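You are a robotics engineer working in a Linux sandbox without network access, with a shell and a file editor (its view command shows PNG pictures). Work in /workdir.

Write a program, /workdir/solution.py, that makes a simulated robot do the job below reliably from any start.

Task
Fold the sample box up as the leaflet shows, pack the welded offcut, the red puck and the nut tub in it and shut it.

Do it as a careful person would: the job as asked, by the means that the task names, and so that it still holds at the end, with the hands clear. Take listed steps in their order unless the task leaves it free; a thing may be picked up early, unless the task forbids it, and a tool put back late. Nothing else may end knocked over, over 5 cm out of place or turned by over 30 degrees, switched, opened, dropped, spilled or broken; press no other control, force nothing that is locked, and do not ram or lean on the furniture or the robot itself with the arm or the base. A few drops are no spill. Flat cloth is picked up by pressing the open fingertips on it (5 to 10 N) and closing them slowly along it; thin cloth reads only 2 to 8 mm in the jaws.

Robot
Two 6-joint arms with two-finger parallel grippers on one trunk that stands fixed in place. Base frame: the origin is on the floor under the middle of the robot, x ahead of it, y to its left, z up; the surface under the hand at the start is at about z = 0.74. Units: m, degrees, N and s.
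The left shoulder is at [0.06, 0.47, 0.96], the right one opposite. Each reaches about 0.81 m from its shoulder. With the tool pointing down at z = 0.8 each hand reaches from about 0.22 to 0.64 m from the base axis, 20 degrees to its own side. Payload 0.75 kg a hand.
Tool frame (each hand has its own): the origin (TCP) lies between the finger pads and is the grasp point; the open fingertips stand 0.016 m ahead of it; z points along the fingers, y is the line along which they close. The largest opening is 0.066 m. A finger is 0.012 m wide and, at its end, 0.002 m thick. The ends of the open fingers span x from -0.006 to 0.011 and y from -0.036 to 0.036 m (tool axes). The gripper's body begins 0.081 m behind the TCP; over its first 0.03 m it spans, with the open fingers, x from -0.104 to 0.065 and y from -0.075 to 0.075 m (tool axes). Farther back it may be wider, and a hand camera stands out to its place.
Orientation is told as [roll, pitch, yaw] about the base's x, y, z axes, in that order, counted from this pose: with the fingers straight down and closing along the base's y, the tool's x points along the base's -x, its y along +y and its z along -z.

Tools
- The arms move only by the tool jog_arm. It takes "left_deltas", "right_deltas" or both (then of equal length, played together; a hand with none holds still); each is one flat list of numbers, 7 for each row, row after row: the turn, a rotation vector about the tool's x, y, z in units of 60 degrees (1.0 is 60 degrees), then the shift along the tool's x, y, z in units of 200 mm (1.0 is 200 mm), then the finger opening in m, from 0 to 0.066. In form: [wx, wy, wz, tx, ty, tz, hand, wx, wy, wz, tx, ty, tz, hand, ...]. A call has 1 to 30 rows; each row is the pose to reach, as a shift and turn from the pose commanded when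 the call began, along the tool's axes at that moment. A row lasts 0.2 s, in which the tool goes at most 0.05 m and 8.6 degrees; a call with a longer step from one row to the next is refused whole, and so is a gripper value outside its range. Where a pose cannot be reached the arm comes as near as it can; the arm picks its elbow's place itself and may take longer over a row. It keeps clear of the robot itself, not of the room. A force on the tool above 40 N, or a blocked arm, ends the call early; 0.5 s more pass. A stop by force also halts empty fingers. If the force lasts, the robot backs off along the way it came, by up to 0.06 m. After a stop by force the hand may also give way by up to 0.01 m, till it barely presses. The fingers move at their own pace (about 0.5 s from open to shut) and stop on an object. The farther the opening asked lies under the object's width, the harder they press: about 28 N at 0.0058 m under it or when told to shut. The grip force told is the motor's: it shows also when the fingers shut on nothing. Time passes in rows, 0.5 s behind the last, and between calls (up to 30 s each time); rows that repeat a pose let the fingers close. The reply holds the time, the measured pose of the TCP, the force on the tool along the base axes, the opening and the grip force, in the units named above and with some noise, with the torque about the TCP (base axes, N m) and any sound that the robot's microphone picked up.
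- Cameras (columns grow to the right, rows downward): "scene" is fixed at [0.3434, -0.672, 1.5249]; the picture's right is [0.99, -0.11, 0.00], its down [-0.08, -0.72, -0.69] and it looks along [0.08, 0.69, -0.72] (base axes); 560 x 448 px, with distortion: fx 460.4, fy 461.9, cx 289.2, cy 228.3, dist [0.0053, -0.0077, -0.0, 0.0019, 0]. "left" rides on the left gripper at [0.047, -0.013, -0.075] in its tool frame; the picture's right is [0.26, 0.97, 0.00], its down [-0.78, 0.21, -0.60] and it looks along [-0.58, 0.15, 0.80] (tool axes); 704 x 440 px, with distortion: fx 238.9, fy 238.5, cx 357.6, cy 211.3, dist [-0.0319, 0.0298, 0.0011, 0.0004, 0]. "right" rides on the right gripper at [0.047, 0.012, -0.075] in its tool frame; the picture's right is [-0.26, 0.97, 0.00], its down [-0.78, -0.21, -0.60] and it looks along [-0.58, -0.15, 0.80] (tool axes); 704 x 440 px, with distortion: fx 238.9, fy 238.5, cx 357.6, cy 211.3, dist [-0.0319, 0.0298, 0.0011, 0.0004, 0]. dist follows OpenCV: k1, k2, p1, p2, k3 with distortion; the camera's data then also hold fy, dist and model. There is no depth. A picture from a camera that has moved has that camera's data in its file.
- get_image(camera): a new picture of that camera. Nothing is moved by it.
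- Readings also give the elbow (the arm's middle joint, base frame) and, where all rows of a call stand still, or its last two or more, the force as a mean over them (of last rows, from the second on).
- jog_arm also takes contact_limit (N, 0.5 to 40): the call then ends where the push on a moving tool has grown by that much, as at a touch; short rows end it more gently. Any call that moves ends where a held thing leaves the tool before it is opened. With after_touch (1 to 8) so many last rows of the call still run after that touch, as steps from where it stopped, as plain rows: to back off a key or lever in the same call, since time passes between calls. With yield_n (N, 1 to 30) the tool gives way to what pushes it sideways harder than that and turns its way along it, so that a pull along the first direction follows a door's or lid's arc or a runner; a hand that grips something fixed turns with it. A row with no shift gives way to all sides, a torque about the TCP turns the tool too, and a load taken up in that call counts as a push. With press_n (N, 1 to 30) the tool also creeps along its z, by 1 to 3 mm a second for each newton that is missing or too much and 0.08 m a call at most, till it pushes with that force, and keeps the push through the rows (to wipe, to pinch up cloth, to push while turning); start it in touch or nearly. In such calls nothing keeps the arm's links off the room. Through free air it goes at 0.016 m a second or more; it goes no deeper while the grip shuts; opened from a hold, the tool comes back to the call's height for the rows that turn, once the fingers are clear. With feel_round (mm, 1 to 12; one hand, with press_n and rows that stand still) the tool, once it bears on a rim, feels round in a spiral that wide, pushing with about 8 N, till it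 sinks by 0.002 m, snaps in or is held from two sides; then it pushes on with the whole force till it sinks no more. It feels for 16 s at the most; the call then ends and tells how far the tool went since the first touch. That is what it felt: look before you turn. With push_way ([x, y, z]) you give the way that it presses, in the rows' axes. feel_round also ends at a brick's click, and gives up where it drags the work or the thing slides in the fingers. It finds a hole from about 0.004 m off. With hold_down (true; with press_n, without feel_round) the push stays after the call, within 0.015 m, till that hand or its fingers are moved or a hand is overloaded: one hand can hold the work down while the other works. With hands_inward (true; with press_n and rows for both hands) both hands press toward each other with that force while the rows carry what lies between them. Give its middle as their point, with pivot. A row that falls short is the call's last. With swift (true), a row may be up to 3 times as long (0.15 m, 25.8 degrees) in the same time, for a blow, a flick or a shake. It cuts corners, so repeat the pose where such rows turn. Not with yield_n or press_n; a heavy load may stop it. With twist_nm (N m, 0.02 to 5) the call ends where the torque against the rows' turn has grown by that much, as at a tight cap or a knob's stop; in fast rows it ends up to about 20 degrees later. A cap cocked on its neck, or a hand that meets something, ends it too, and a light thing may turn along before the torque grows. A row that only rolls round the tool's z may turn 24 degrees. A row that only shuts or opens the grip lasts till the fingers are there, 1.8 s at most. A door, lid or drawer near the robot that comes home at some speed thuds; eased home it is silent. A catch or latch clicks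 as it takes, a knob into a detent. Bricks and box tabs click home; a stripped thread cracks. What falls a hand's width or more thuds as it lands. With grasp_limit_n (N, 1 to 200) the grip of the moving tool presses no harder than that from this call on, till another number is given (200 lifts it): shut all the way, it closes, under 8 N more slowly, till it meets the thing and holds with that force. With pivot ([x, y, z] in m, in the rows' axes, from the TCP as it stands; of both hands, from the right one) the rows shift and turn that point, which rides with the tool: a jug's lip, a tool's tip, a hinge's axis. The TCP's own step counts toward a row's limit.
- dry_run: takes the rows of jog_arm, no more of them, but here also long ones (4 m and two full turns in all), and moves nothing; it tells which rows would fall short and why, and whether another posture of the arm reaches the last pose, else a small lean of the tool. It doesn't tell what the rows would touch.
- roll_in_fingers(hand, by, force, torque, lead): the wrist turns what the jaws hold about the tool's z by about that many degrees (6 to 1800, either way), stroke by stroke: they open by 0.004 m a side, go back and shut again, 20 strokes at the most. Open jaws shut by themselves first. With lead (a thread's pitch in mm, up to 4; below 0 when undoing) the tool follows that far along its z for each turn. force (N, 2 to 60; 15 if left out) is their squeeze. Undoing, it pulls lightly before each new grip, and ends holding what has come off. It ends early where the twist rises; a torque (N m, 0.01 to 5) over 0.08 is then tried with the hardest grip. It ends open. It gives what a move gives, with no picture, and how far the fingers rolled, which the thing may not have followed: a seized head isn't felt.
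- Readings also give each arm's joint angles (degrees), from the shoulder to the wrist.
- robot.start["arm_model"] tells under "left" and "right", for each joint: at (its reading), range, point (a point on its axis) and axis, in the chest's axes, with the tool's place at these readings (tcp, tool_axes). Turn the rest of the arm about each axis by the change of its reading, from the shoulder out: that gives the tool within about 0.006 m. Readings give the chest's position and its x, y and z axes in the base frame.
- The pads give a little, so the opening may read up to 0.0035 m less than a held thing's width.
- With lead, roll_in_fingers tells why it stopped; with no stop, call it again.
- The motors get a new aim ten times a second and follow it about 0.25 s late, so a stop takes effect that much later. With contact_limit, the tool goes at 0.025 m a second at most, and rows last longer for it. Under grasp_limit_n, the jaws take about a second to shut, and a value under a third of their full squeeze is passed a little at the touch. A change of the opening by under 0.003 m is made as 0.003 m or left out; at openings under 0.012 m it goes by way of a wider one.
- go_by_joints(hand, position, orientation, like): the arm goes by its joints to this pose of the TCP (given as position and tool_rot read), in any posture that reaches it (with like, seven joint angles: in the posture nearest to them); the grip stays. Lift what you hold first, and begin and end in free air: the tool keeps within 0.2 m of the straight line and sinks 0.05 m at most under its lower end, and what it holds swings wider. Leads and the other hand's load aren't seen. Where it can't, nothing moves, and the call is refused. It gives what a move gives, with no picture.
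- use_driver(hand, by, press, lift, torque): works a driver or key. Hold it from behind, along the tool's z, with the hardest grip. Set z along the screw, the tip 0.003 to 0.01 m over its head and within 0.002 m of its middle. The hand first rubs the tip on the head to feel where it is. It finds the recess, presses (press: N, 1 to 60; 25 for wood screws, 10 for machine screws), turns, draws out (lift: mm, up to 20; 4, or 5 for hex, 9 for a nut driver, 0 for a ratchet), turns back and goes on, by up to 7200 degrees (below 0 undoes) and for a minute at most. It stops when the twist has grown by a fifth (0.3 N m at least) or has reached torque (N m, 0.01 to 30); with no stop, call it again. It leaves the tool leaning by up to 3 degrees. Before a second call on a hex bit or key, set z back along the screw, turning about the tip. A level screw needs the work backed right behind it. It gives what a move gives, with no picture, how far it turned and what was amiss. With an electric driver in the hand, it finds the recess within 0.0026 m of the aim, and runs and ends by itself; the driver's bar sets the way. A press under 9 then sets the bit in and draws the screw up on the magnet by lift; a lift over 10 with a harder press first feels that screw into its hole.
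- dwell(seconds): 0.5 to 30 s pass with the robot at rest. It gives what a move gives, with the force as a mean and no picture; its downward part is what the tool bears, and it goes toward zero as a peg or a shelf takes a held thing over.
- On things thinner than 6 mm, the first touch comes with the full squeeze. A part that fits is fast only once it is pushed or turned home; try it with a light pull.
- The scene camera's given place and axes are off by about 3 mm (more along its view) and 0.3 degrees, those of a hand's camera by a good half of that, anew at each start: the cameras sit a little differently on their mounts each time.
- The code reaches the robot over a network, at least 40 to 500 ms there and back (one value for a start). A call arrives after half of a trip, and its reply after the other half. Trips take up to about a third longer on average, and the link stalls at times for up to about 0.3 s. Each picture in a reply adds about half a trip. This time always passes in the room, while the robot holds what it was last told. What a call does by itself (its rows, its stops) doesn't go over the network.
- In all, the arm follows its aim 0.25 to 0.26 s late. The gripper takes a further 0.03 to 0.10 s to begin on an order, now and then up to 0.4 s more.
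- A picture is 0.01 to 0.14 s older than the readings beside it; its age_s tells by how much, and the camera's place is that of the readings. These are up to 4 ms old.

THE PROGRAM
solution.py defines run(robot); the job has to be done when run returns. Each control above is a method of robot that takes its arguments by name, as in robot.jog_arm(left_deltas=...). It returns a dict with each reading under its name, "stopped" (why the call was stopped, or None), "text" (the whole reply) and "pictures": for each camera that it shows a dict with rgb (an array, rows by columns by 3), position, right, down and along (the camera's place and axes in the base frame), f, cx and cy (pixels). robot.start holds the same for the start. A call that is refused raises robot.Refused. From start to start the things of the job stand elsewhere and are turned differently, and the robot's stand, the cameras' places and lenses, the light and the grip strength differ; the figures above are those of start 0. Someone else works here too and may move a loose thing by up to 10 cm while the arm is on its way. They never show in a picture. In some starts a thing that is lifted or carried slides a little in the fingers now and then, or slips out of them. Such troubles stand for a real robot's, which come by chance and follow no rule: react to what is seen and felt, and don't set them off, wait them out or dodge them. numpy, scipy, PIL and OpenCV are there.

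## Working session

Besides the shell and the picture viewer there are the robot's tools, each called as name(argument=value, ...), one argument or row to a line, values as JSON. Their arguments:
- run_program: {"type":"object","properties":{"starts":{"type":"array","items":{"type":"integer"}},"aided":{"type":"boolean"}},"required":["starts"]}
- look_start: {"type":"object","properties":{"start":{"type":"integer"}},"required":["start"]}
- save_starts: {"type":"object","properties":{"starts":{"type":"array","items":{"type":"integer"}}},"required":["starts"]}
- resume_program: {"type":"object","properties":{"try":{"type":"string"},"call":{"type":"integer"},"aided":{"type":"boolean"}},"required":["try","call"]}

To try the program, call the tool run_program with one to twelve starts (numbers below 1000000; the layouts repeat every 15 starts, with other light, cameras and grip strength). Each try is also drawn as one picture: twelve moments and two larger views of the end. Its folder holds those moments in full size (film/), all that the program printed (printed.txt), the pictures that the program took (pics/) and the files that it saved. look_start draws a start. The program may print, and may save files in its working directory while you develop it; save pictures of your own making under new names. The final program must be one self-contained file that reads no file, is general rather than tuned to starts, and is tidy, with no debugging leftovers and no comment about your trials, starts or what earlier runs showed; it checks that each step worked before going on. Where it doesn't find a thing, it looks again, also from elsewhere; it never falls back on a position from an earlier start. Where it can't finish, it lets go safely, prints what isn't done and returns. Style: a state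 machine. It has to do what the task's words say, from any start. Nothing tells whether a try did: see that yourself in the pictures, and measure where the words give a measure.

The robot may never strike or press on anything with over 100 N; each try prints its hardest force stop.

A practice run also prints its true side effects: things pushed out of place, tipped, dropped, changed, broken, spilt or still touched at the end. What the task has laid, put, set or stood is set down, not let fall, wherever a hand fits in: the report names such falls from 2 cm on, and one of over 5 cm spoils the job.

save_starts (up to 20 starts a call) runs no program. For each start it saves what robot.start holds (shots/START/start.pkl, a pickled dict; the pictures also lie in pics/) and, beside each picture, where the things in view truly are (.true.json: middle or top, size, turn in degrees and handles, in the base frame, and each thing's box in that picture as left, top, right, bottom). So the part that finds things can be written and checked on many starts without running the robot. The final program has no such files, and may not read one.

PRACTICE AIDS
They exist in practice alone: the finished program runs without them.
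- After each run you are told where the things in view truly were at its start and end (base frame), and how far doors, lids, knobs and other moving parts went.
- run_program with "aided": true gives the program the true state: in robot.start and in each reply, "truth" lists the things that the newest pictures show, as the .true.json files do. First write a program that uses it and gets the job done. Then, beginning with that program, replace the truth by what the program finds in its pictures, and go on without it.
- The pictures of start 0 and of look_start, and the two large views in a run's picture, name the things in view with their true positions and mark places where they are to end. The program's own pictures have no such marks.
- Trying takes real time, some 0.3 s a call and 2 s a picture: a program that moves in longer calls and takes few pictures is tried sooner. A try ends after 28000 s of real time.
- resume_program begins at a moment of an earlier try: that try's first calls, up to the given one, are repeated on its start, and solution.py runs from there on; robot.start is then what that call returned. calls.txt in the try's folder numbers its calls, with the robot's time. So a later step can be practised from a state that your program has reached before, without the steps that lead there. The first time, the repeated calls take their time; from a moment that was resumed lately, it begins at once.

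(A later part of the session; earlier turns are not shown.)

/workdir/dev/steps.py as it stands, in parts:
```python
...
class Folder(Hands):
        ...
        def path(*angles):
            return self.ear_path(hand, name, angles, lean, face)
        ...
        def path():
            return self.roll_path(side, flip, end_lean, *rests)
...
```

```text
truly, at the start (base frame, m): sample box middle [0.497, 0.088, 0.741], turned 167.0 degrees; welded offcut middle [0.389, -0.325, 0.751], turned -49.0 degrees; sample box inside top [0.497, 0.086, 0.743], turned 167.0 degrees; red puck middle [0.405, -0.226, 0.75], turned 108.0 degrees; nut tub middle [0.389, 0.312, 0.753], turned -104.0 degrees; sample box right lid wing middle [0.374, -0.041, 0.741], turned to 0.0 degrees (shut 90.0, open 0.0); sample box lid flap middle [0.45, -0.125, 0.741], turned to 0.0 degrees (shut 90.0, open 0.0); sample box right side middle [0.397, 0.11, 0.741], turned to 0.0 degrees (shut 90.0, open 0.0); sample box lid middle [0.465, -0.059, 0.741], turned to -0.0 degrees (shut 90.0, open 0.0); sample box right front ear middle [0.415, 0.186, 0.741], turned to -0.0 degrees (shut 90.0, open 0.0); sample box right back ear middle [0.381, 0.035, 0.741], turned to 0.0 degrees (shut 90.0, open 0.0); sample box back wall middle [0.481, 0.012, 0.741], turned to -0.0 degrees (shut 90.0, open 0.0); sample box front wall middle [0.514, 0.164, 0.741], turned to -0.0 degrees (shut 90.0, open 0.0); sample box left lid wing middle [0.555, -0.082, 0.741], turned to 0.0 degrees (shut 90.0, open 0.0); sample box wall top middle [0.519, 0.185, 0.741], turned to -0.0 degrees (shut 90.0, open 0.0); sample box inner wall middle [0.524, 0.206, 0.741], turned to 0.0 degrees (shut 90.0, open 0.0)
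truly, at the end (base frame, m): sample box inside top [0.412, 0.019, 0.743], turned -158.0 degrees; sample box wall top middle [0.39, 0.073, 0.779], turned to 84.5 degrees (shut 90.0, open 0.0); sample box front wall middle [0.389, 0.076, 0.76], turned to 89.2 degrees (shut 90.0, open 0.0); sample box inner wall middle [0.392, 0.069, 0.761], turned to 94.3 degrees (shut 90.0, open 0.0); sample box lid flap middle [0.394, 0.065, 0.758], turned to 82.1 degrees (shut 90.0, open 0.0); sample box back wall middle [0.435, -0.035, 0.76], turned to 86.5 degrees (shut 90.0, open 0.0); sample box right lid wing middle [0.34, -0.015, 0.762], turned to 89.4 degrees (shut 90.0, open 0.0); sample box right side middle [0.334, -0.011, 0.76], turned to 90.0 degrees (shut 90.0, open 0.0); sample box lid middle [0.415, 0.014, 0.775], turned to 97.0 degrees (shut 90.0, open 0.0); sample box left side middle [0.49, 0.053, 0.76], turned to 89.9 degrees (shut 90.0, open 0.0)
truly, parts that move: sample box right lid wing turns from 90 (shut) to 0 (open) degrees: 0 at the start, 0 to 172 on the way, 89.4 at the end; sample box lid flap turns from 90 (shut) to 0 (open) degrees: 0 at the start, 0 to 99.5 on the way, 82.1 at the end; sample box right side turns from 90 (shut) to 0 (open) degrees: 0 at the start, -1.1 to 138.3 on the way, 90 at the end; sample box lid turns from 90 (shut) to 0 (open) degrees: -0 at the start, -4.8 to 97 on the way, 97 at the end; sample box right front ear turns from 90 (shut) to 0 (open) degrees: -0 at the start, -55.6 to 148.1 on the way, 89.5 at the end; sample box right back ear turns from 90 (shut) to 0 (open) degrees: 0 at the start, -8.1 to 172 on the way, 89.3 at the end; sample box back wall turns from 90 (shut) to 0 (open) degrees: -0 at the start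, -8.7 to 90.9 on the way, 86.5 at the end; sample box front wall turns from 90 (shut) to 0 (open) degrees: -0 at the start, -0 to 91.8 on the way, 89.2 at the end
clear_table: stopped in row 6 (right hand): the held thing left the tool; the commanded pose is now the measured one
The box is folded, packed and shut.

start 91: the program ran to its end; ended at 1320 s after 728 calls; force stops 0; side effects: none; picture: runs/084_start91/film.png
truly, at the start (base frame, m): sample box middle [0.441, 0.147, 0.741], turned 34.0 degrees; welded offcut middle [0.423, -0.087, 0.751], turned -68.0 degrees; sample box inside top [0.44, 0.148, 0.743], turned 34.0 degrees; red puck middle [0.566, -0.064, 0.75], turned 170.0 degrees; nut tub middle [0.31, 0.002, 0.753], turned -92.0 degrees; sample box back wall middle [0.398, 0.211, 0.741], turned to -0.0 degrees (shut 90.0, open 0.0); sample box lid middle [0.358, 0.272, 0.741], turned to -0.0 degrees (shut 90.0, open 0.0); sample box right back ear middle [0.483, 0.268, 0.741], turned to 0.0 degrees (shut 90.0, open 0.0); sample box right lid wing middle [0.433, 0.325, 0.741], turned to 0.0 degrees (shut 90.0, open 0.0); sample box lid flap middle [0.32, 0.328, 0.741], turned to 0.0 degrees (shut 90.0, open 0.0); sample box left lid wing middle [0.279, 0.222, 0.741], turned to 0.0 degrees (shut 90.0, open 0.0); sample box left back ear middle [0.314, 0.154, 0.741], turned to 0.0 degrees (shut 90.0, open 0.0); sample box right side middle [0.527, 0.204, 0.741], turned to 0.0 degrees (shut 90.0, open 0.0); sample box left side middle [0.356, 0.09, 0.741], turned to 0.0 degrees (shut 90.0, open 0.0); sample box front wall middle [0.485, 0.082, 0.741], turned to -0.0 degrees (shut 90.0, open 0.0); sample box right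 front ear middle [0.57, 0.139, 0.741], turned to -0.0 degrees (shut 90.0, open 0.0)
truly, at the end (base frame, m): sample box inside top [0.41, -0.02, 0.743], turned -22.0 degrees; sample box wall top middle [0.389, -0.074, 0.779], turned to 82.1 degrees (shut 90.0, open 0.0); box leaflet middle [0.622, 0.407, 0.873], turned -41.0 degrees; sample box front wall middle [0.388, -0.077, 0.76], turned to 89.2 degrees (shut 90.0, open 0.0); sample box inner wall middle [0.39, -0.07, 0.761], turned to 96.7 degrees (shut 90.0, open 0.0); sample box lid flap middle [0.392, -0.066, 0.759], turned to 82.6 degrees (shut 90.0, open 0.0); sample box left back ear middle [0.372, 0.054, 0.76], turned to 89.2 degrees (shut 90.0, open 0.0); sample box back wall middle [0.432, 0.035, 0.76], turned to 86.3 degrees (shut 90.0, open 0.0); sample box left lid wing middle [0.338, 0.013, 0.762], turned to 89.4 degrees (shut 90.0, open 0.0); sample box left side middle [0.332, 0.01, 0.76], turned to 90.0 degrees (shut 90.0, open 0.0); sample box lid middle [0.412, -0.015, 0.776], turned to 96.5 degrees (shut 90.0, open 0.0); sample box right side middle [0.488, -0.053, 0.76], turned to 89.7 degrees (shut 90.0, open 0.0); sample box right lid wing middle [0.485, -0.046, 0.762], turned to 91.5 degrees (shut 90.0, open 0.0)
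truly, parts that move: sample box back wall turns from 90 (shut) to 0 (open) degrees: -0 at the start, -9.6 to 90.9 on the way, 86.3 at the end; sample box lid turns from 90 (shut) to 0 (open) degrees: -0 at the start, -3.8 to 96.5 on the way, 96.5 at the end; sample box right back ear turns from 90 (shut) to 0 (open) degrees: 0 at the start, 0 to 172 on the way, 90 at the end; sample box right lid wing turns from 90 (shut) to 0 (open) degrees: 0 at the start, 0 to 172 on the way, 91.5 at the end; sample box lid flap turns from 90 (shut) to 0 (open) degrees: 0 at the start, 0 to 97.8 on the way, 82.6 at the end; sample box left lid wing turns from 90 (shut) to 0 (open) degrees: 0 at the start, 0 to 172 on the way, 89.4 at the end; sample box left back ear turns from 90 (shut) to 0 (open) degrees: 0 at the start, -15.9 to 172 on the way, 89.2 at the end; sample box right side turns from 90 (shut) to 0 (open) degrees: 0 at the start, 0 to 132.8 on the way, 89.7 at the end
raise_back_wall: the box does not look as it should
The box is folded, packed and shut.

start 92: the program ran to its end; ended at 1320 s after 664 calls; force stops 1, the hardest at 40 N; side effects: none; picture: runs/084_start92/film.png
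truly, at the start (base frame, m): sample box middle [0.377, 0.057, 0.741], turned 161.0 degrees; welded offcut middle [0.304, -0.361, 0.751], turned 99.0 degrees; sample box inside top [0.377, 0.055, 0.743], turned 161.0 degrees; red puck middle [0.383, -0.244, 0.75], turned 92.0 degrees; nut tub middle [0.312, 0.297, 0.753], turned 27.0 degrees; sample box lid flap middle [0.306, -0.149, 0.741], turned to 0.0 degrees (shut 90.0, open 0.0); sample box left lid wing middle [0.415, -0.118, 0.741], turned to 0.0 degrees (shut 90.0, open 0.0); sample box lid middle [0.328, -0.085, 0.741], turned to -0.0 degrees (shut 90.0, open 0.0); sample box left back ear middle [0.449, -0.049, 0.741], turned to 0.0 degrees (shut 90.0, open 0.0); sample box back wall middle [0.352, -0.017, 0.741], turned to -0.0 degrees (shut 90.0, open 0.0); sample box right lid wing middle [0.24, -0.057, 0.741], turned to 0.0 degrees (shut 90.0, open 0.0); sample box right side middle [0.28, 0.091, 0.741], turned to 0.0 degrees (shut 90.0, open 0.0); sample box right back ear middle [0.256, 0.018, 0.741], turned to 0.0 degrees (shut 90.0, open 0.0); sample box right front ear middle [0.306, 0.165, 0.741], turned to -0.0 degrees (shut 90.0, open 0.0); sample box front wall middle [0.403, 0.13, 0.741], turned to -0.0 degrees (shut 90.0, open 0.0); sample box wall top middle [0.41, 0.151, 0.741], turned to -0.0 degrees (shut 90.0, open 0.0)
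truly, at the end (base frame, m): sample box inside top [0.413, 0.018, 0.743], turned -157.0 degrees; sample box wall top middle [0.39, 0.071, 0.779], turned to 83.2 degrees (shut 90.0, open 0.0); sample box front wall middle [0.389, 0.074, 0.76], turned to 89.2 degrees (shut 90.0, open 0.0); sample box inner wall middle [0.392, 0.068, 0.761], turned to 95.7 degrees (shut 90.0, open 0.0); sample box lid flap middle [0.393, 0.063, 0.759], turned to 82.6 degrees (shut 90.0, open 0.0); sample box right lid wing middle [0.341, -0.016, 0.762], turned to 89.5 degrees (shut 90.0, open 0.0); sample box back wall middle [0.435, -0.036, 0.76], turned to 86.4 degrees (shut 90.0, open 0.0); sample box right side middle [0.334, -0.013, 0.76], turned to 89.7 degrees (shut 90.0, open 0.0); sample box lid middle [0.415, 0.013, 0.776], turned to 96.6 degrees (shut 90.0, open 0.0); sample box left side middle [0.489, 0.052, 0.76], turned to 89.8 degrees (shut 90.0, open 0.0)
truly, parts that move: sample box lid flap turns from 90 (shut) to 0 (open) degrees: 0 at the start, 0 to 107.2 on the way, 82.6 at the end; sample box left lid wing turns from 90 (shut) to 0 (open) degrees: 0 at the start, 0 to 172 on the way, 92.7 at the end; sample box lid turns from 90 (shut) to 0 (open) degrees: -0 at the start, -3.1 to 96.6 on the way, 96.6 at the end; sample box left back ear turns from 90 (shut) to 0 (open) degrees: 0 at the start, -1.6 to 172 on the way, 90.3 at the end; sample box back wall turns from 90 (shut) to 0 (open) degrees: -0 at the start, -8.4 to 90.9 on the way, 86.4 at the end; sample box right lid wing turns from 90 (shut) to 0 (open) degrees: 0 at the start, 0 to 172 on the way, 89.5 at the end; sample box right side turns from 90 (shut) to 0 (open) degrees: 0 at the start, -1.5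 to 138 on the way, 89.7 at the end; sample box right back ear turns from 90 (shut) to 0 (open) degrees: 0 at the start, -6.9 to 172 on the way, 89.2 at the end
The box is folded, packed and shut.

start 93: the program ran to its end; ended at 1204 s after 673 calls; force stops 0; side effects: none; picture: runs/084_start93/film.png
truly, at the start (base frame, m): sample box middle [0.378, -0.015, 0.741], turned -14.0 degrees; welded offcut middle [0.29, -0.258, 0.751], turned -110.0 degrees; sample box inside top [0.378, -0.014, 0.743], turned -14.0 degrees; red puck middle [0.565, -0.258, 0.75], turned 38.0 degrees; nut tub middle [0.324, 0.311, 0.753], turned -18.0 degrees; sample box inner wall middle [0.349, -0.133, 0.741], turned to 0.0 degrees (shut 90.0, open 0.0); sample box wall top middle [0.354, -0.112, 0.741], turned to -0.0 degrees (shut 90.0, open 0.0); sample box front wall middle [0.359, -0.091, 0.741], turned to -0.0 degrees (shut 90.0, open 0.0); sample box right front ear middle [0.458, -0.116, 0.741], turned to -0.0 degrees (shut 90.0, open 0.0); sample box left front ear middle [0.26, -0.067, 0.741], turned to 0.0 degrees (shut 90.0, open 0.0); sample box right side middle [0.477, -0.04, 0.741], turned to 0.0 degrees (shut 90.0, open 0.0); sample box left side middle [0.278, 0.009, 0.741], turned to 0.0 degrees (shut 90.0, open 0.0); sample box left back ear middle [0.297, 0.084, 0.741], turned to 0.0 degrees (shut 90.0, open 0.0); sample box left lid wing middle [0.324, 0.155, 0.741], turned to 0.0 degrees (shut 90.0, open 0.0); sample box back wall middle [0.396, 0.06, 0.741], turned to -0.0 degrees (shut 90.0, open 0.0); sample box right back ear middle [0.495, 0.035, 0.741], turned to 0.0 degrees (shut 90.0, open 0.0)
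truly, at the end (base frame, m): sample box inside top [0.409, -0.015, 0.743], turned -22.0 degrees; sample box wall top middle [0.387, -0.069, 0.779], turned to 84.0 degrees (shut 90.0, open 0.0); sample box front wall middle [0.386, -0.072, 0.76], turned to 89.3 degrees (shut 90.0, open 0.0); sample box inner wall middle [0.388, -0.066, 0.761], turned to 96.6 degrees (shut 90.0, open 0.0); sample box lid flap middle [0.39, -0.062, 0.759], turned to 82.0 degrees (shut 90.0, open 0.0); sample box left back ear middle [0.372, 0.059, 0.76], turned to 89.3 degrees (shut 90.0, open 0.0); sample box back wall middle [0.431, 0.038, 0.76], turned to 87.6 degrees (shut 90.0, open 0.0); sample box left lid wing middle [0.337, 0.018, 0.762], turned to 91.3 degrees (shut 90.0, open 0.0); sample box left side middle [0.331, 0.015, 0.76], turned to 89.5 degrees (shut 90.0, open 0.0); sample box lid middle [0.411, -0.011, 0.776], turned to 95.3 degrees (shut 90.0, open 0.0); sample box right side middle [0.486, -0.049, 0.76], turned to 89.6 degrees (shut 90.0, open 0.0)
truly, parts that move: sample box inner wall turns from 90 (shut) to 0 (open) degrees: 0 at the start, -0.7 to 110.2 on the way, 96.6 at the end; sample box wall top turns from 90 (shut) to 0 (open) degrees: -0 at the start, -0.9 to 98.3 on the way, 84 at the end; sample box front wall turns from 90 (shut) to 0 (open) degrees: -0 at the start, -0 to 91.2 on the way, 89.3 at the end; sample box right front ear turns from 90 (shut) to 0 (open) degrees: -0 at the start, -0 to 159 on the way, 89.5 at the end; sample box left front ear turns from 90 (shut) to 0 (open) degrees: 0 at the start, -49.5 to 150.5 on the way, 89.5 at the end; sample box right side turns from 90 (shut) to 0 (open) degrees: 0 at the start, 0 to 132.7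 on the way, 89.6 at the end; sample box left side turns from 90 (shut) to 0 (open) degrees: 0 at the start, -2.2 to 137.6 on the way, 89.5 at the end; sample box left back ear turns from 90 (shut) to 0 (open) degrees: 0 at the start, -6.1 to 172 on the way, 89.3 at the end
The box is folded, packed and shut.

start 94: the program ran to its end; ended at 1373 s after 666 calls; force stops 1, the hardest at 40 N; side effects: none; picture: runs/084_start94/film.png
truly, at the start (base frame, m): sample box middle [0.493, 0.04, 0.741], turned 152.0 degrees; welded offcut middle [0.383, -0.331, 0.751], turned -176.0 degrees; sample box inside top [0.492, 0.039, 0.743], turned 152.0 degrees; red puck middle [0.606, -0.334, 0.75], turned 150.0 degrees; nut tub middle [0.399, 0.272, 0.753], turned -37.0 degrees; sample box right side middle [0.402, 0.089, 0.741], turned to 0.0 degrees (shut 90.0, open 0.0); sample box right back ear middle [0.366, 0.021, 0.741], turned to 0.0 degrees (shut 90.0, open 0.0); sample box right front ear middle [0.44, 0.158, 0.741], turned to 0.0 degrees (shut 90.0, open 0.0); sample box right lid wing middle [0.339, -0.05, 0.741], turned to 0.0 degrees (shut 90.0, open 0.0); sample box back wall middle [0.456, -0.028, 0.741], turned to -0.0 degrees (shut 90.0, open 0.0); sample box lid flap middle [0.389, -0.152, 0.741], turned to 0.0 degrees (shut 90.0, open 0.0); sample box front wall middle [0.53, 0.109, 0.741], turned to -0.0 degrees (shut 90.0, open 0.0); sample box lid middle [0.421, -0.092, 0.741], turned to -0.0 degrees (shut 90.0, open 0.0); sample box wall top middle [0.54, 0.128, 0.741], turned to -0.0 degrees (shut 90.0, open 0.0); sample box inner wall middle [0.55, 0.147, 0.741], turned to 0.0 degrees (shut 90.0, open 0.0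); sample box left lid wing middle [0.502, -0.138, 0.741], turned to 0.0 degrees (shut 90.0, open 0.0)
truly, at the end (base frame, m): sample box inside top [0.412, 0.019, 0.743], turned -157.0 degrees; sample box wall top middle [0.389, 0.073, 0.779], turned to 84.6 degrees (shut 90.0, open 0.0); sample box front wall middle [0.388, 0.076, 0.76], turned to 89.2 degrees (shut 90.0, open 0.0); sample box inner wall middle [0.391, 0.069, 0.761], turned to 94.4 degrees (shut 90.0, open 0.0); sample box lid flap middle [0.393, 0.065, 0.758], turned to 82.0 degrees (shut 90.0, open 0.0); sample box back wall middle [0.434, -0.035, 0.76], turned to 86.5 degrees (shut 90.0, open 0.0); sample box right lid wing middle [0.34, -0.015, 0.762], turned to 90.2 degrees (shut 90.0, open 0.0); sample box right side middle [0.334, -0.012, 0.76], turned to 89.9 degrees (shut 90.0, open 0.0); sample box lid middle [0.414, 0.014, 0.775], turned to 97.0 degrees (shut 90.0, open 0.0); sample box left side middle [0.489, 0.053, 0.76], turned to 89.9 degrees (shut 90.0, open 0.0); sample box left lid wing middle [0.486, 0.046, 0.762], turned to 92.1 degrees (shut 90.0, open 0.0)
truly, parts that move: sample box right side turns from 90 (shut) to 0 (open) degrees: 0 at the start, -1.6 to 140.5 on the way, 89.9 at the end; sample box right back ear turns from 90 (shut) to 0 (open) degrees: 0 at the start, -12.8 to 172 on the way, 89.3 at the end; sample box right front ear turns from 90 (shut) to 0 (open) degrees: 0 at the start, -44.5 to 146.5 on the way, 89.5 at the end; sample box right lid wing turns from 90 (shut) to 0 (open) degrees: 0 at the start, 0 to 172 on the way, 90.2 at the end; sample box back wall turns from 90 (shut) to 0 (open) degrees: -0 at the start, -9.4 to 90.9 on the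 way, 86.5 at the end; sample box lid flap turns from 90 (shut) to 0 (open) degrees: 0 at the start, 0 to 101.5 on the way, 82 at the end; sample box front wall turns from 90 (shut) to 0 (open) degrees: -0 at the start, -0 to 91.1 on the way, 89.2 at the end; sample box lid turns from 90 (shut) to 0 (open) degrees: -0 at the start, -3.9 to 97 on the way, 97 at the end
The box is folded, packed and shut.

start 95: the program ran to its end; ended at 1531 s after 692 calls; force stops 1, the hardest at 40 N; side effects: none; picture: runs/084_start95/film.png
truly, at the start (base frame, m): sample box middle [0.44, 0.095, 0.741], turned -36.0 degrees; welded offcut middle [0.389, -0.218, 0.751], turned -52.0 degrees; sample box inside top [0.441, 0.096, 0.743], turned -36.0 degrees; red puck middle [0.356, -0.322, 0.75], turned -164.0 degrees; nut tub middle [0.381, 0.308, 0.753], turned 149.0 degrees; sample box left back ear middle [0.402, 0.217, 0.741], turned to 0.0 degrees (shut 90.0, open 0.0); sample box left side middle [0.357, 0.155, 0.741], turned to 0.0 degrees (shut 90.0, open 0.0); sample box back wall middle [0.486, 0.158, 0.741], turned to -0.0 degrees (shut 90.0, open 0.0); sample box left lid wing middle [0.455, 0.273, 0.741], turned to 0.0 degrees (shut 90.0, open 0.0); sample box lid middle [0.528, 0.217, 0.741], turned to -0.0 degrees (shut 90.0, open 0.0); sample box inner wall middle [0.369, -0.003, 0.741], turned to 0.0 degrees (shut 90.0, open 0.0); sample box left front ear middle [0.311, 0.092, 0.741], turned to 0.0 degrees (shut 90.0, open 0.0); sample box wall top middle [0.381, 0.014, 0.741], turned to -0.0 degrees (shut 90.0, open 0.0); sample box front wall middle [0.394, 0.032, 0.741], turned to -0.0 degrees (shut 90.0, open 0.0);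 sample box lid flap middle [0.568, 0.272, 0.741], turned to 0.0 degrees (shut 90.0, open 0.0); sample box right front ear middle [0.477, -0.029, 0.741], turned to -0.0 degrees (shut 90.0, open 0.0)
truly, at the end (base frame, m): sample box inside top [0.41, -0.018, 0.743], turned -22.0 degrees; sample box wall top middle [0.389, -0.071, 0.779], turned to 81.8 degrees (shut 90.0, open 0.0); sample box front wall middle [0.387, -0.074, 0.76], turned to 89.2 degrees (shut 90.0, open 0.0); sample box inner wall middle [0.39, -0.068, 0.761], turned to 97.2 degrees (shut 90.0, open 0.0); sample box lid flap middle [0.392, -0.063, 0.759], turned to 82.6 degrees (shut 90.0, open 0.0); sample box left back ear middle [0.372, 0.056, 0.76], turned to 89.3 degrees (shut 90.0, open 0.0); sample box back wall middle [0.432, 0.037, 0.76], turned to 86.4 degrees (shut 90.0, open 0.0); sample box left lid wing middle [0.338, 0.015, 0.762], turned to 90.3 degrees (shut 90.0, open 0.0); sample box lid middle [0.412, -0.012, 0.776], turned to 96.3 degrees (shut 90.0, open 0.0); sample box left side middle [0.331, 0.012, 0.76], turned to 90.1 degrees (shut 90.0, open 0.0); sample box right side middle [0.487, -0.05, 0.76], turned to 89.6 degrees (shut 90.0, open 0.0); sample box right lid wing middle [0.484, -0.043, 0.762], turned to 93.3 degrees (shut 90.0, open 0.0)
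truly, parts that move: sample box left back ear turns from 90 (shut) to 0 (open) degrees: 0 at the start, -8.6 to 172 on the way, 89.3 at the end; sample box left side turns from 90 (shut) to 0 (open) degrees: 0 at the start, -1.2 to 138.5 on the way, 90.1 at the end; sample box back wall turns from 90 (shut) to 0 (open) degrees: -0 at the start, -8 to 91 on the way, 86.4 at the end; sample box left lid wing turns from 90 (shut) to 0 (open) degrees: 0 at the start, 0 to 172 on the way, 90.3 at the end; sample box lid turns from 90 (shut) to 0 (open) degrees: -0 at the start, -2.8 to 96.3 on the way, 96.3 at the end; sample box inner wall turns from 90 (shut) to 0 (open) degrees: 0 at the start, -1.1 to 109.2 on the way, 97.2 at the end; sample box left front ear turns from 90 (shut) to 0 (open) degrees: 0 at the start, -50.1 to 146.1 on the way, 89.5 at the end; sample box wall top turns from 90 (shut) to 0 (open) degrees: -0 at the start, -1.2 to 98.8 on the way, 81.8 at the end
The box is folded, packed and shut.
```

View /workdir/runs/084_start90/film.png

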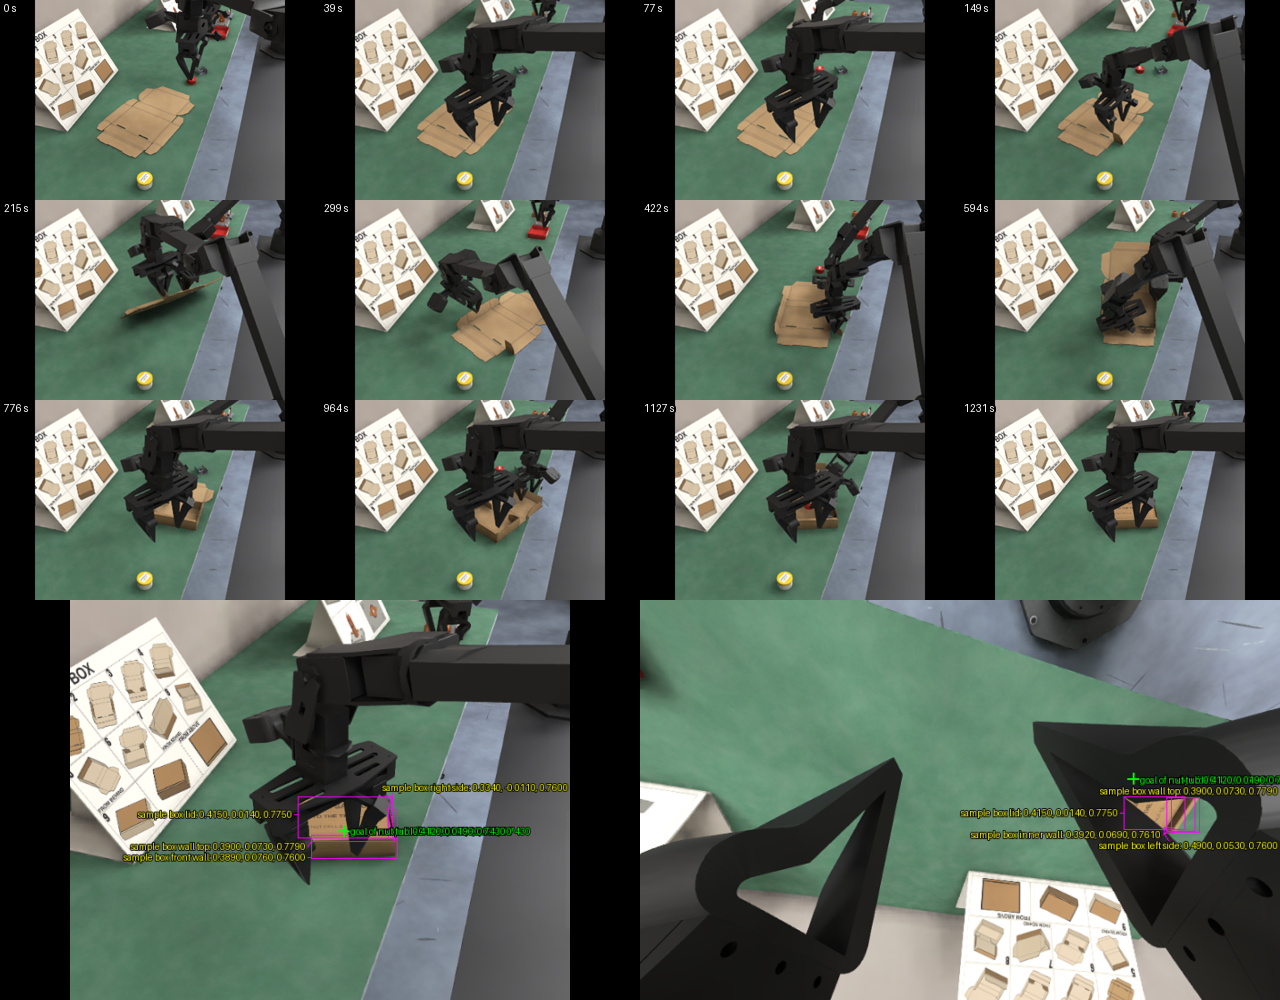

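```bash
cd /workdir; cp solution.py fallback2.py; ls runs/084_start90 runs/084_start90/film; ls runs/084_start90/pics | wc -l; for k in 85 86 88 92 94 95; do echo == $k; grep -n -i "force\b.*40\|stopped" runs/084_start$k/calls.txt | cut -c1-200 | head -8; done; head -5 runs/084_start85/calls.txt | cut -c1-300
```

```text
runs/084_start90:
calls.txt
film
film.png
pics
printed.txt
solution.py

runs/084_start90/film:
00_0s.png
01_39s.png
02_77s.png
03_149s.png
04_215s.png
05_299s.png
06_422s.png
07_594s.png
08_776s.png
09_964s.png
10_1127s.png
11_1231s.png
328
== 85
== 86
== 88
== 92
== 94
== 95
1 2.6 s jog_arm
2 2.7 s get_image
3 2.9 s get_image
4 5.1 s jog_arm
5 5.3 s get_image
```

```bash
cd /workdir; cat dev/mont.py; ls runs/084_start90/pics | grep png | tail -32 | tr '\n' ' '; grep -n "" runs/084_start90/calls.txt | tail -75 | cut -d: -f2 | tr '\n' ';'
```

```text
import sys,cv2,numpy as np
out=sys.argv[1]; cols=int(sys.argv[2]); sc=float(sys.argv[3]); fs=sys.argv[4:]
ims=[]
for f in fs:
    im=cv2.imread(f); im=cv2.resize(im,None,fx=sc,fy=sc,interpolation=cv2.INTER_AREA if sc<1 else cv2.INTER_CUBIC)
    cv2.putText(im,f.split('/')[-1][:-4],(5,16),0,0.5,(0,255,255),1); ims.append(im)
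H=max(i.shape[0] for i in ims);W=max(i.shape[1] for i in ims)
ims=[cv2.copyMakeBorder(i,0,H-i.shape[0],0,W-i.shape[1],0) for i in ims]
while len(ims)%cols: ims.append(ims[0]*0)
cv2.imwrite(out,np.vstack([np.hstack(ims[i:i+cols]) for i in range(0,len(ims),cols)]))
614_left.png 623_left.png 624_right.png 627_left.png 635_left.png 637_left.png 641_right.png 648_left.png 649_right.png 652_right.png 654_right.png 658_right.png 659_right.png 669_right.png 671_right.png 673_right.png 680_right.png 681_right.png 692_right.png 696_left.png 698_left.png 704_left.png 705_left.png 711_left.png 714_left.png 718_right.png 726_left.png 742_left.png 743_right.png 745_left.png 746_right.png 748_scene.png 619 1112.0 s jog_arm;620 1112.1 s get_image;621 1113.3 s jog_arm;622 1114.1 s jog_arm;623 1114.9 s jog_arm;624 1117.1 s jog_arm;625 1124.0 s jog_arm;626 1125.2 s jog_arm;627 1125.2 s get_image;628 1125.5 s get_image;629 1126.9 s jog_arm;630 1127.7 s jog_arm;631 1128.5 s jog_arm;632 1129.9 s jog_arm;633 1130.9 s jog_arm;634 1131.7 s jog_arm;635 1132.9 s jog_arm;636 1134.1 s jog_arm;637 1135.9 s jog_arm;638 1135.9 s get_image;639 1143.1 s jog_arm;640 1144.0 s jog_arm;641 1149.7 s jog_arm;642 1149.7 s get_image;643 1150.8 s jog_arm;644 1150.9 s get_image;645 1152.2 s jog_arm;646 1152.9 s jog_arm;647 1153.8 s jog_arm;648 1155.8 s jog_arm;649 1160.4 s jog_arm;650 1160.5 s get_image;651 1160.7 s get_image;652 1161.8 s jog_arm;653 1163.2 s jog_arm;654 1164.3 s jog_arm;655 1165.5 s jog_arm;656 1167.3 s jog_arm;657 1167.4 s get_image;658 1175.0 s jog_arm;659 1176.6 s jog_arm;660 1176.6 s get_image;661 1178.0 s jog_arm;662 1180.2 s jog_arm;663 1183.2 s jog_arm;664 1183.2 s get_image;665 1184.3 s jog_arm;666 1189.3 s jog_arm;667 1192.2 s jog_arm;668 1194.2 s jog_arm;669 1195.9 s jog_arm;670 1197.5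 s jog_arm;671 1197.6 s get_image;672 1199.4 s jog_arm;673 1200.2 s jog_arm;674 1200.9 s jog_arm;675 1202.5 s jog_arm;676 1203.9 s jog_arm;677 1205.3 s jog_arm;678 1206.5 s jog_arm;679 1207.9 s jog_arm;680 1209.3 s jog_arm;681 1210.5 s jog_arm;682 1212.4 s jog_arm;683 1215.0 s jog_arm;684 1219.1 s jog_arm;685 1222.7 s dwell;686 1225.5 s jog_arm;687 1225.5 s get_image;688 1225.7 s get_image;689 1227.7 s jog_arm;690 1227.8 s get_image;691 1227.9 s get_image;692 1230.7 s jog_arm;693 1230.8 s get_image;
```

```bash
cd /workdir; cat dev/lid.py
```

```text
from steps import *

# ---------------------------------------------------------------- the lid

LID_TORQUE = 140.0   # N mm that keep the lid's crease bending
LID_GRIP = 68.0      # how far from its crease the lid is pushed down


def flap_edge(lid, flap):
    """The y and z, in the box's axes, of the flap's outer edge when the back wall stands upright."""
    axes, shift = place_panels({'back': 90, 'lid': lid, 'flap': flap})['flap']
    return (axes @ vec(0, 232.7, 0) + shift)[1:]


class Closer(Folder):
    """One hand pushes the lid over from behind; the other holds the box by the double wall, and then guides the flap in."""

    def lid_stations(self):
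        back, lid = self.angle('back'), self.angle('lid')
        return [(back, lid, 30)] + [(back + (90 - back) * k, lid + max(15 - lid, 0) * k, 0) for k in np.linspace(0, 1, 6)]

    def raising_path(self, R, x, stations):
        """Closed fingers push the lid's end with their side while it leans out, and then its face with their tip."""
        behind = self.belief.axes[:, 1]
        side = unit(behind - R[:, 2] * (behind @ R[:, 2]))
        aims = []
        for back, lid, gap in stations:
            axes, shift = place_panels({'back': back, 'lid': lid}, self.belief.origin, self.belief.axes)['lid']
            if axes[:, 2] @ R[:, 2] < 0.4:
                aims.append(Aim.tip(axes @ vec(x, 204, 0) + shift + R[:, 2] * 16 + side * 10 + behind * gap, R, 0))
            else:
                aims.append(touch(axes @ vec(x, 190, -gap) + shift, R, 0, normal=-axes[:, 2]))
        return aims

    def on_lid(self, R, x, lid, grip=LID_GRIP, more=0.0):
        """Closed fingers bend the lid to an angle, pushing a little more downward than square to it."""
        axes, shift = place_panels({'back': 90, 'lid': lid}, self.belief.origin, self.belief.axes)['lid']
        tilt = max(90 - lid - 18, 0)
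        way = self.belief.axes @ vec(0, -sin(tilt), -cos(tilt))
        push = way * LID_TORQUE / grip / (way @ axes[:, 2]) - Z * more
        return touch(axes @ vec(x, 96 + grip, 0) + shift, R, 0, push=push, normal=-axes[:, 2])

    def guide(self, R, x, y, z, force=0.0):
        """Closed fingers with their inner side at y and their end at z, pushing toward the back."""
        point, behind = self.belief.to_world(vec(x, y, z)), self.belief.axes[:, 1]
        aim = touch(point, R, 0, normal=-behind, push=behind * force)
        return aim.but(Z * (touch(point, R, 0).p - aim.p)[2])

    def anchor(self, R, x):
        return touch(self.belief.to_world(vec(x, -55, 40)), R, 0, push=self.belief.axes @ vec(0, 1.5, -17))

    def plan_lid(self):
        behind, stations, obstacles = self.belief.axes[:, 1], self.lid_stations(), self.box_points()
        for hand, x in itertools.product(HANDS, (0, -25, 25)):
            guides = ranked((self.room(other(hand), [self.anchor(G, x), self.guide(G, x, -90, 56), self.guide(G, x, -45, 43)]), 0.3 * abs(lean), G)
                            for lean in range(-20, 21, 10) for flip in (1, -1) for G in [tool_axes(-behind, lean, 24, flip)])
            for lean, roll, flip in itertools.product(range(-30, 31, 10), (32, 38), (1, -1)) if guides else ():
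                R = tool_axes(behind, lean, roll, flip)
                path, closing = self.raising_path(R, x, stations[::2]), [self.on_lid(R, x, lid) for lid in (45, 64, 82)]
                push = min(self.room(hand, path[:1], obstacles), self.room(hand, path + closing)), 0.2 * abs(lean) + 0.1 * abs(x)
                for room, cost, G in guides[:3] if push[0] > 0 else ():
                    gap = min(gap_between_arms({hand: aim, other(hand): self.guide(G, x, -45, 43)}) for aim in closing[1:])
                    yield paired(push, (min(room, 2 * gap), cost), (hand, x, R, G))

    def push_back_up(self, hand, x, R, G):
        """Hold the box, and push the lid until the back wall stands upright. Returns the way that the pushing hand took."""
        self.park(hand)
        self.press(other(hand), self.anchor(G, x))
        self.travel({hand: within_reach(hand, self.raising_path(R, x, self.lid_stations())[0].but(Z * 35))})
        self.look(hand)
        path = self.raising_path(R, x, self.lid_stations())
        self.reach({hand: path[0]}, within=3)
        self.move({hand: path[1:]}, step=10, stay=1)
        self.report('back up', HANDS)  # dev
        return path

    def raise_back(self, plan):
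        hand = plan[0]
        path = self.push_back_up(*plan)
        self.move({hand: [*path[:2:-1], within_reach(hand, path[3].but(Z * 45 + self.belief.axes[:, 1] * 20))]}, step=15, free=True)
        self.let_up(other(hand), 50)
        self.belief.loosen(3, 2)
        self.belief.doubt(5, ['lid'])
        self.absorb([self.view(other(hand)), self.view(hand)], 'back', range(20, 60, 8))
        self.report('back rests', None, True)  # dev

    def shut_lid(self, hand, x, R, G):
        belief, guide = self.belief, other(hand)
        rest = max(self.angle('lid'), 15)
        self.push_back_up(hand, x, R, G)
        self.move({hand: [self.on_lid(R, x, rest, 85)] + [self.on_lid(R, x, lid) for lid in np.linspace(rest + 5, 46, 4)]}, step=8)
        self.report('lid over', HANDS)  # dev
        self.let_up(guide)
        off = [self.aim(guide).but(belief.axes @ way) for way in (vec(0, -15, 4), vec(0, -35, 10))]
        self.move({guide: off + [self.guide(G, x, -92, 56)]}, step=15, free=True)
        self.move({hand: [self.on_lid(R, x, lid) for lid in (55, 65)]}, step=6, stay=1)
        belief.expect('back', 90, 1.5)
        belief.doubt(5, ['flap'])
        belief.loosen(3, 1.5)
        self.absorb([self.view(guide)], 'lid', (50, 58, 66))
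        self.report('lid low', HANDS, True)  # dev
        self.tuck_flap(hand, x, R, G)
        self.press_home(hand, x, R)

    def tuck_flap(self, hand, x, R, G):
        """The guide goes along with the flap's edge, which would jam if it had to slide, until that hangs within the double wall."""
        guide, lid, flap = other(hand), self.angle('lid'), self.angle('flap')
        y, z = flap_edge(lid, flap)
        self.reach({guide: self.guide(G, x, y - 9, z - 9)}, step=8)
        strokes = [(*flap_edge(lid + (68 - lid) * share, flap + (108 - flap) * share), 1 + 1.6 * share, 65 + 3 * share ** 2, 0)
                   for share in (0.15, 0.4, 0.7, 1)]
        for y, z, force, lid, more in (*strokes, (-46, 0, 2.6, 76, 5), (-48, 0, 2.0, 83, 5)):
            self.move({guide: [self.guide(G, x, y, max(z - 12, 42), force)], hand: [self.on_lid(R, x, lid, more=more)]}, step=4, stay=1)
            self.report(f'flap {round(y), round(max(z - 12, 42)), round(lid)}', HANDS)  # dev
            self.show('back', 'lid', 'flap')  # dev
            if self.held_up(guide) > 7 or self.held_up(hand) > 10:
                raise Trouble('the flap does not go in')
        if self.held_up(hand) > 5:
            raise Trouble('the flap has not gone in')
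        self.move({guide: [self.guide(G, x, -62, 47), self.guide(G, x, -92, 60)]}, free=True)
        self.report('flap in', HANDS)  # dev

    def held_up(self, hand):
        return self.actual(hand).p[2] - self.aim(hand).p[2]

    def press_home(self, hand, x, R):
        self.move({hand: [self.on_lid(R, x, 91, more=4), self.on_lid(R, x, 91, more=12)]}, step=4, stay=2)
        self.report('home', hand)  # dev
        self.let_up(hand, 70)


# ---------------------------------------------------------------- picking things up and setting them down

GRASP = 12.0      # the squeeze with which a thing is held
GRASP_HEIGHT = 8.0


def heading(angle):
    return vec(cos(angle), sin(angle), 0)


def grasp(pose, lean, opening):
    """The aim that holds an item at a pose, with the fingers closing across its length."""
    return Aim.tip(pose[:3] + Z * GRASP_HEIGHT, tool_axes(heading(pose[3] + 90), lean), opening)


def route_poses(start, goal, vias, height):
    """Poses of a carried thing, from over one pose by way of some points to over another."""
    corners = np.array([start[:2], *vias, goal[:2]])
    gone = np.r_[0, np.cumsum(np.linalg.norm(np.diff(corners, axis=0), axis=1) + 1e-6)]
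    turn = wrap(goal[3] - start[3])
    marks = np.union1d(gone, np.linspace(0, gone[-1], int(max(gone[-1] / 35, abs(turn) / 12)) + 2))
    return [vec(np.interp(mark, gone, corners[:, 0]), np.interp(mark, gone, corners[:, 1]), TABLE + height, start[3] + turn * mark / gone[-1])
            for mark in marks]


class Packer(Closer):
    """Carries the things to pack, upright and low."""

    def plan_transfer(self, item, goal, turns):
        """The ways to take an item to a pose, at which the fingers close across it at one of some turns to that pose."""
        start, obstacles = self.whereabouts(item), self.box_points()
        if item.seat is not None:
            obstacles = obstacles[gaps(obstacles, item.spheres(start)) > -10]
        gape = OPEN if item.seat is None else item.width + 14
        takes = np.arange(0, 360, 30) + goal[3] if item.round else start[3] + vec(0, 180)
        for hand, lean in itertools.product(HANDS, (0, -10, 10, -20, 20, -30, 30)):
            def room_at(pose, opening):
                aim = grasp(pose, lean, opening)
                return self.room(hand, [aim, aim.but(Z * 55)], obstacles), inverse(hand, aim.p, aim.R)[5], pose
            picks = [pick for pick in (room_at(vec(*start[:3], angle), gape) for angle in takes) if pick[0] > 0]
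            puts = [put for put in (room_at(goal + vec(0, 0, 0, turn), item.width + 10) for turn in turns) if put[0] > 0] if picks else []
            for pick, put in itertools.product(picks, puts):
                if abs(pick[1] - put[1]) < 170:
                    cost = 0.3 * abs(lean) + 0.04 * abs(pick[1] - put[1]) + 0.2 * abs(wrap(2 * (put[2][3] - goal[3])))
                    yield min(pick[0], put[0]), cost, (gape, hand, lean, pick[2], put[2])

    def find_route(self, item, hand, lean, start, goal):
        """The lowest way over the table on which the item and the hand pass everything, or None."""
        card = self.card_points()
        packed = [thing.spheres(self.in_box(thing.seat)) for thing in self.items if thing.seat is not None and thing is not item]
        obstacles = np.concatenate([card, *packed, self.surroundings])
        detours = [[]] + [[self.belief.to_world(vec(x * side, y, 0))[:2] for x, y in points] for side in (1, -1)
                          for points in ([(125, 70)], [(135, 190), (125, 50)], [(135, 270), (135, 100)])]
        for height, vias in itertools.product((14, 36, 50, 70, 100, 135, 170), detours):
            poses = route_poses(start, goal, vias, height)
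            if all(self.table.margin(pose) > 5 for pose in poses[1:-1]) \
                    and gap_between(np.concatenate([item.spheres(pose) for pose in poses]), obstacles) > 7 \
                    and self.room(hand, (grasp(pose, lean, item.width) for pose in poses), obstacles) > 0:
                return poses
        return None

    def with_routes(self, item, options):
        """The best few of some ways to take an item somewhere for which there is a route."""
        return list(itertools.islice((option for option in ranked(options)[:24] if self.find_route(item, *option[2][1:])), 3))

    def sight(self, item, hand, pose, enough=1.3):
        """Where a hand's camera shows an item that should be near a pose."""
        view = self.view(hand)
        found, sure = item.fit(view, pose)
        self.saw_item(view, item, found, sure)  # dev
        if sure < enough:
            raise Trouble(f'the {item.name} is not where it was')
        self.note(item, found)
        return vec(*found[:3], pose[3] + (0 if item.round else wrap(2 * (found[3] - pose[3])) / 2))

    def pick_up(self, item, hand, lean, gape, pose):
        self.park(other(hand))
        self.travel({hand: within_reach(hand, grasp(pose, lean, gape).but(Z * 70))})
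        pose = self.sight(item, hand, pose)
        self.reach({hand: grasp(pose, lean, gape).but(Z * 28)}, within=2.5)
        pose = self.sight(item, hand, pose)
        self.reach({hand: grasp(pose, lean, gape)}, within=2, step=12)
        self.move({hand: [grasp(pose, lean, item.width - 8)]}, stay=6, grasp_limit_n=GRASP)
        self.report('grasped', hand)  # dev
        if abs(self.arms[hand].opening - item.width + 1) > 5:
            raise Trouble(f'the fingers did not close on the {item.name}')
        return pose

    def slippage(self, item, hand, lean, pose):
        """How far an item that should be held at a pose has shifted in the fingers."""
        if self.arms[hand].opening < item.width - 6:
            raise Trouble(f'the {item.name} has slipped out')
        view = self.view(hand)
        held = pose + np.r_[self.actual(hand).p - grasp(pose, lean, 0).p, 0]
        steps = 3 * np.array([np.r_[heading(pose[3]), 0], np.r_[Z, 0]])
        found, quality = match(view, evidence(view, item.colour), item.solids, [held], steps)
        self.saw_item(view, item, found, quality / item.sure, held)  # dev
        return (found - held)[:3].clip(-10, 10) * (quality > item.sure)

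    def transfer(self, item, plan):
        """Take an item to where a plan has it go; the place moves along with the box, if a look corrects that."""
        gape, hand, lean, start, goal = plan
        route = self.find_route(item, hand, lean, start, goal)
        start = self.pick_up(item, hand, lean, gape, start)
        route[0] = vec(*start[:2], route[0][2], start[3])
        shut, before = item.width - 8, self.belief.copy()
        try:
            item.pose = item.seat = None
            self.move({hand: [grasp(pose, lean, shut) for pose in route]}, step=18, turn=5, stay=1, free=True)
            if np.linalg.norm(before.to_box(goal[:3])) < 100:
                self.look(hand)
                goal = vec(*self.belief.to_world(before.to_box(goal[:3])), goal[3] + self.belief.x[5] - before.x[5])
            aim = grasp(goal, lean, shut).but(-self.slippage(item, hand, lean, route[-1]))
            self.reach({hand: aim.but(Z * min(route[-1][2] - goal[2], 30))}, within=2, step=12)
            self.reach({hand: aim.but(Z * 5)}, step=8)
            self.move({hand: [aim.but(push=-Z * 3)]}, step=3, stay=1)
        finally:
            self.set_down(item, hand)
        self.report('set down', hand)  # dev
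        self.belief.loosen(1, 1)
        self.sight(item, hand, goal, 0.8)

    def set_down(self, item, hand):
        """Lower a held item until it stands, let go, and draw the fingers up."""
        height = self.actual(hand).fingertip()[2] - GRASP_HEIGHT - TABLE
        if height > 12 and self.arms[hand].opening > item.width - 6:
            with contextlib.suppress(Trouble):
                self.move({hand: [self.aim(hand).but(-Z * height)]}, step=8, contact_limit=8)
        self.move({hand: [self.aim(hand).but(opening=item.width + 9, push=NO_PUSH)]}, stay=2, grasp_limit_n=200)
        self.let_up(hand, 55)
```

```bash
cd /workdir; cat > dev/endpics.py <<'X'
"""montage of each try's last look into the packed box and its final overview: endpics.py out runprefix"""
import sys,glob,cv2,numpy as np,os
out,pre=sys.argv[1:3]
cells=[]
for d in sorted(glob.glob(f'/workdir/runs/{pre}_start*'),key=lambda d:int(d.split('start')[-1])):
    fs=sorted(glob.glob(d+'/pics/*.png'),key=lambda f:int(os.path.basename(f).split('_')[0]))
    def score(f):
        h=cv2.cvtColor(cv2.imread(f),cv2.COLOR_BGR2HSV)
        red=((h[...,0]<5)|(h[...,0]>172))&(h[...,1]>150)&(h[...,2]>70)
        yel=(h[...,0]>22)&(h[...,0]<36)&(h[...,1]>140)&(h[...,2]>110)
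        return min(red.sum(),yel.sum())
    best=max(fs[-11:-5],key=score)
    a=cv2.resize(cv2.imread(best),(352,220),interpolation=cv2.INTER_AREA)
    b=cv2.resize(cv2.imread(fs[-1])[110:370,130:460],(280,220),interpolation=cv2.INTER_CUBIC)
    cv2.putText(a,d.split('start')[-1]+' '+os.path.basename(best)[:-4],(5,16),0,0.5,(0,255,255),1)
    cells.append(np.hstack([a,b]))
while len(cells)%3: cells.append(cells[0]*0)
cv2.imwrite(out,np.vstack([np.hstack(cells[i:i+3]) for i in range(0,len(cells),3)]))
X
python3 dev/endpics.py v/end084.png 084
```

```text
(no output)
```

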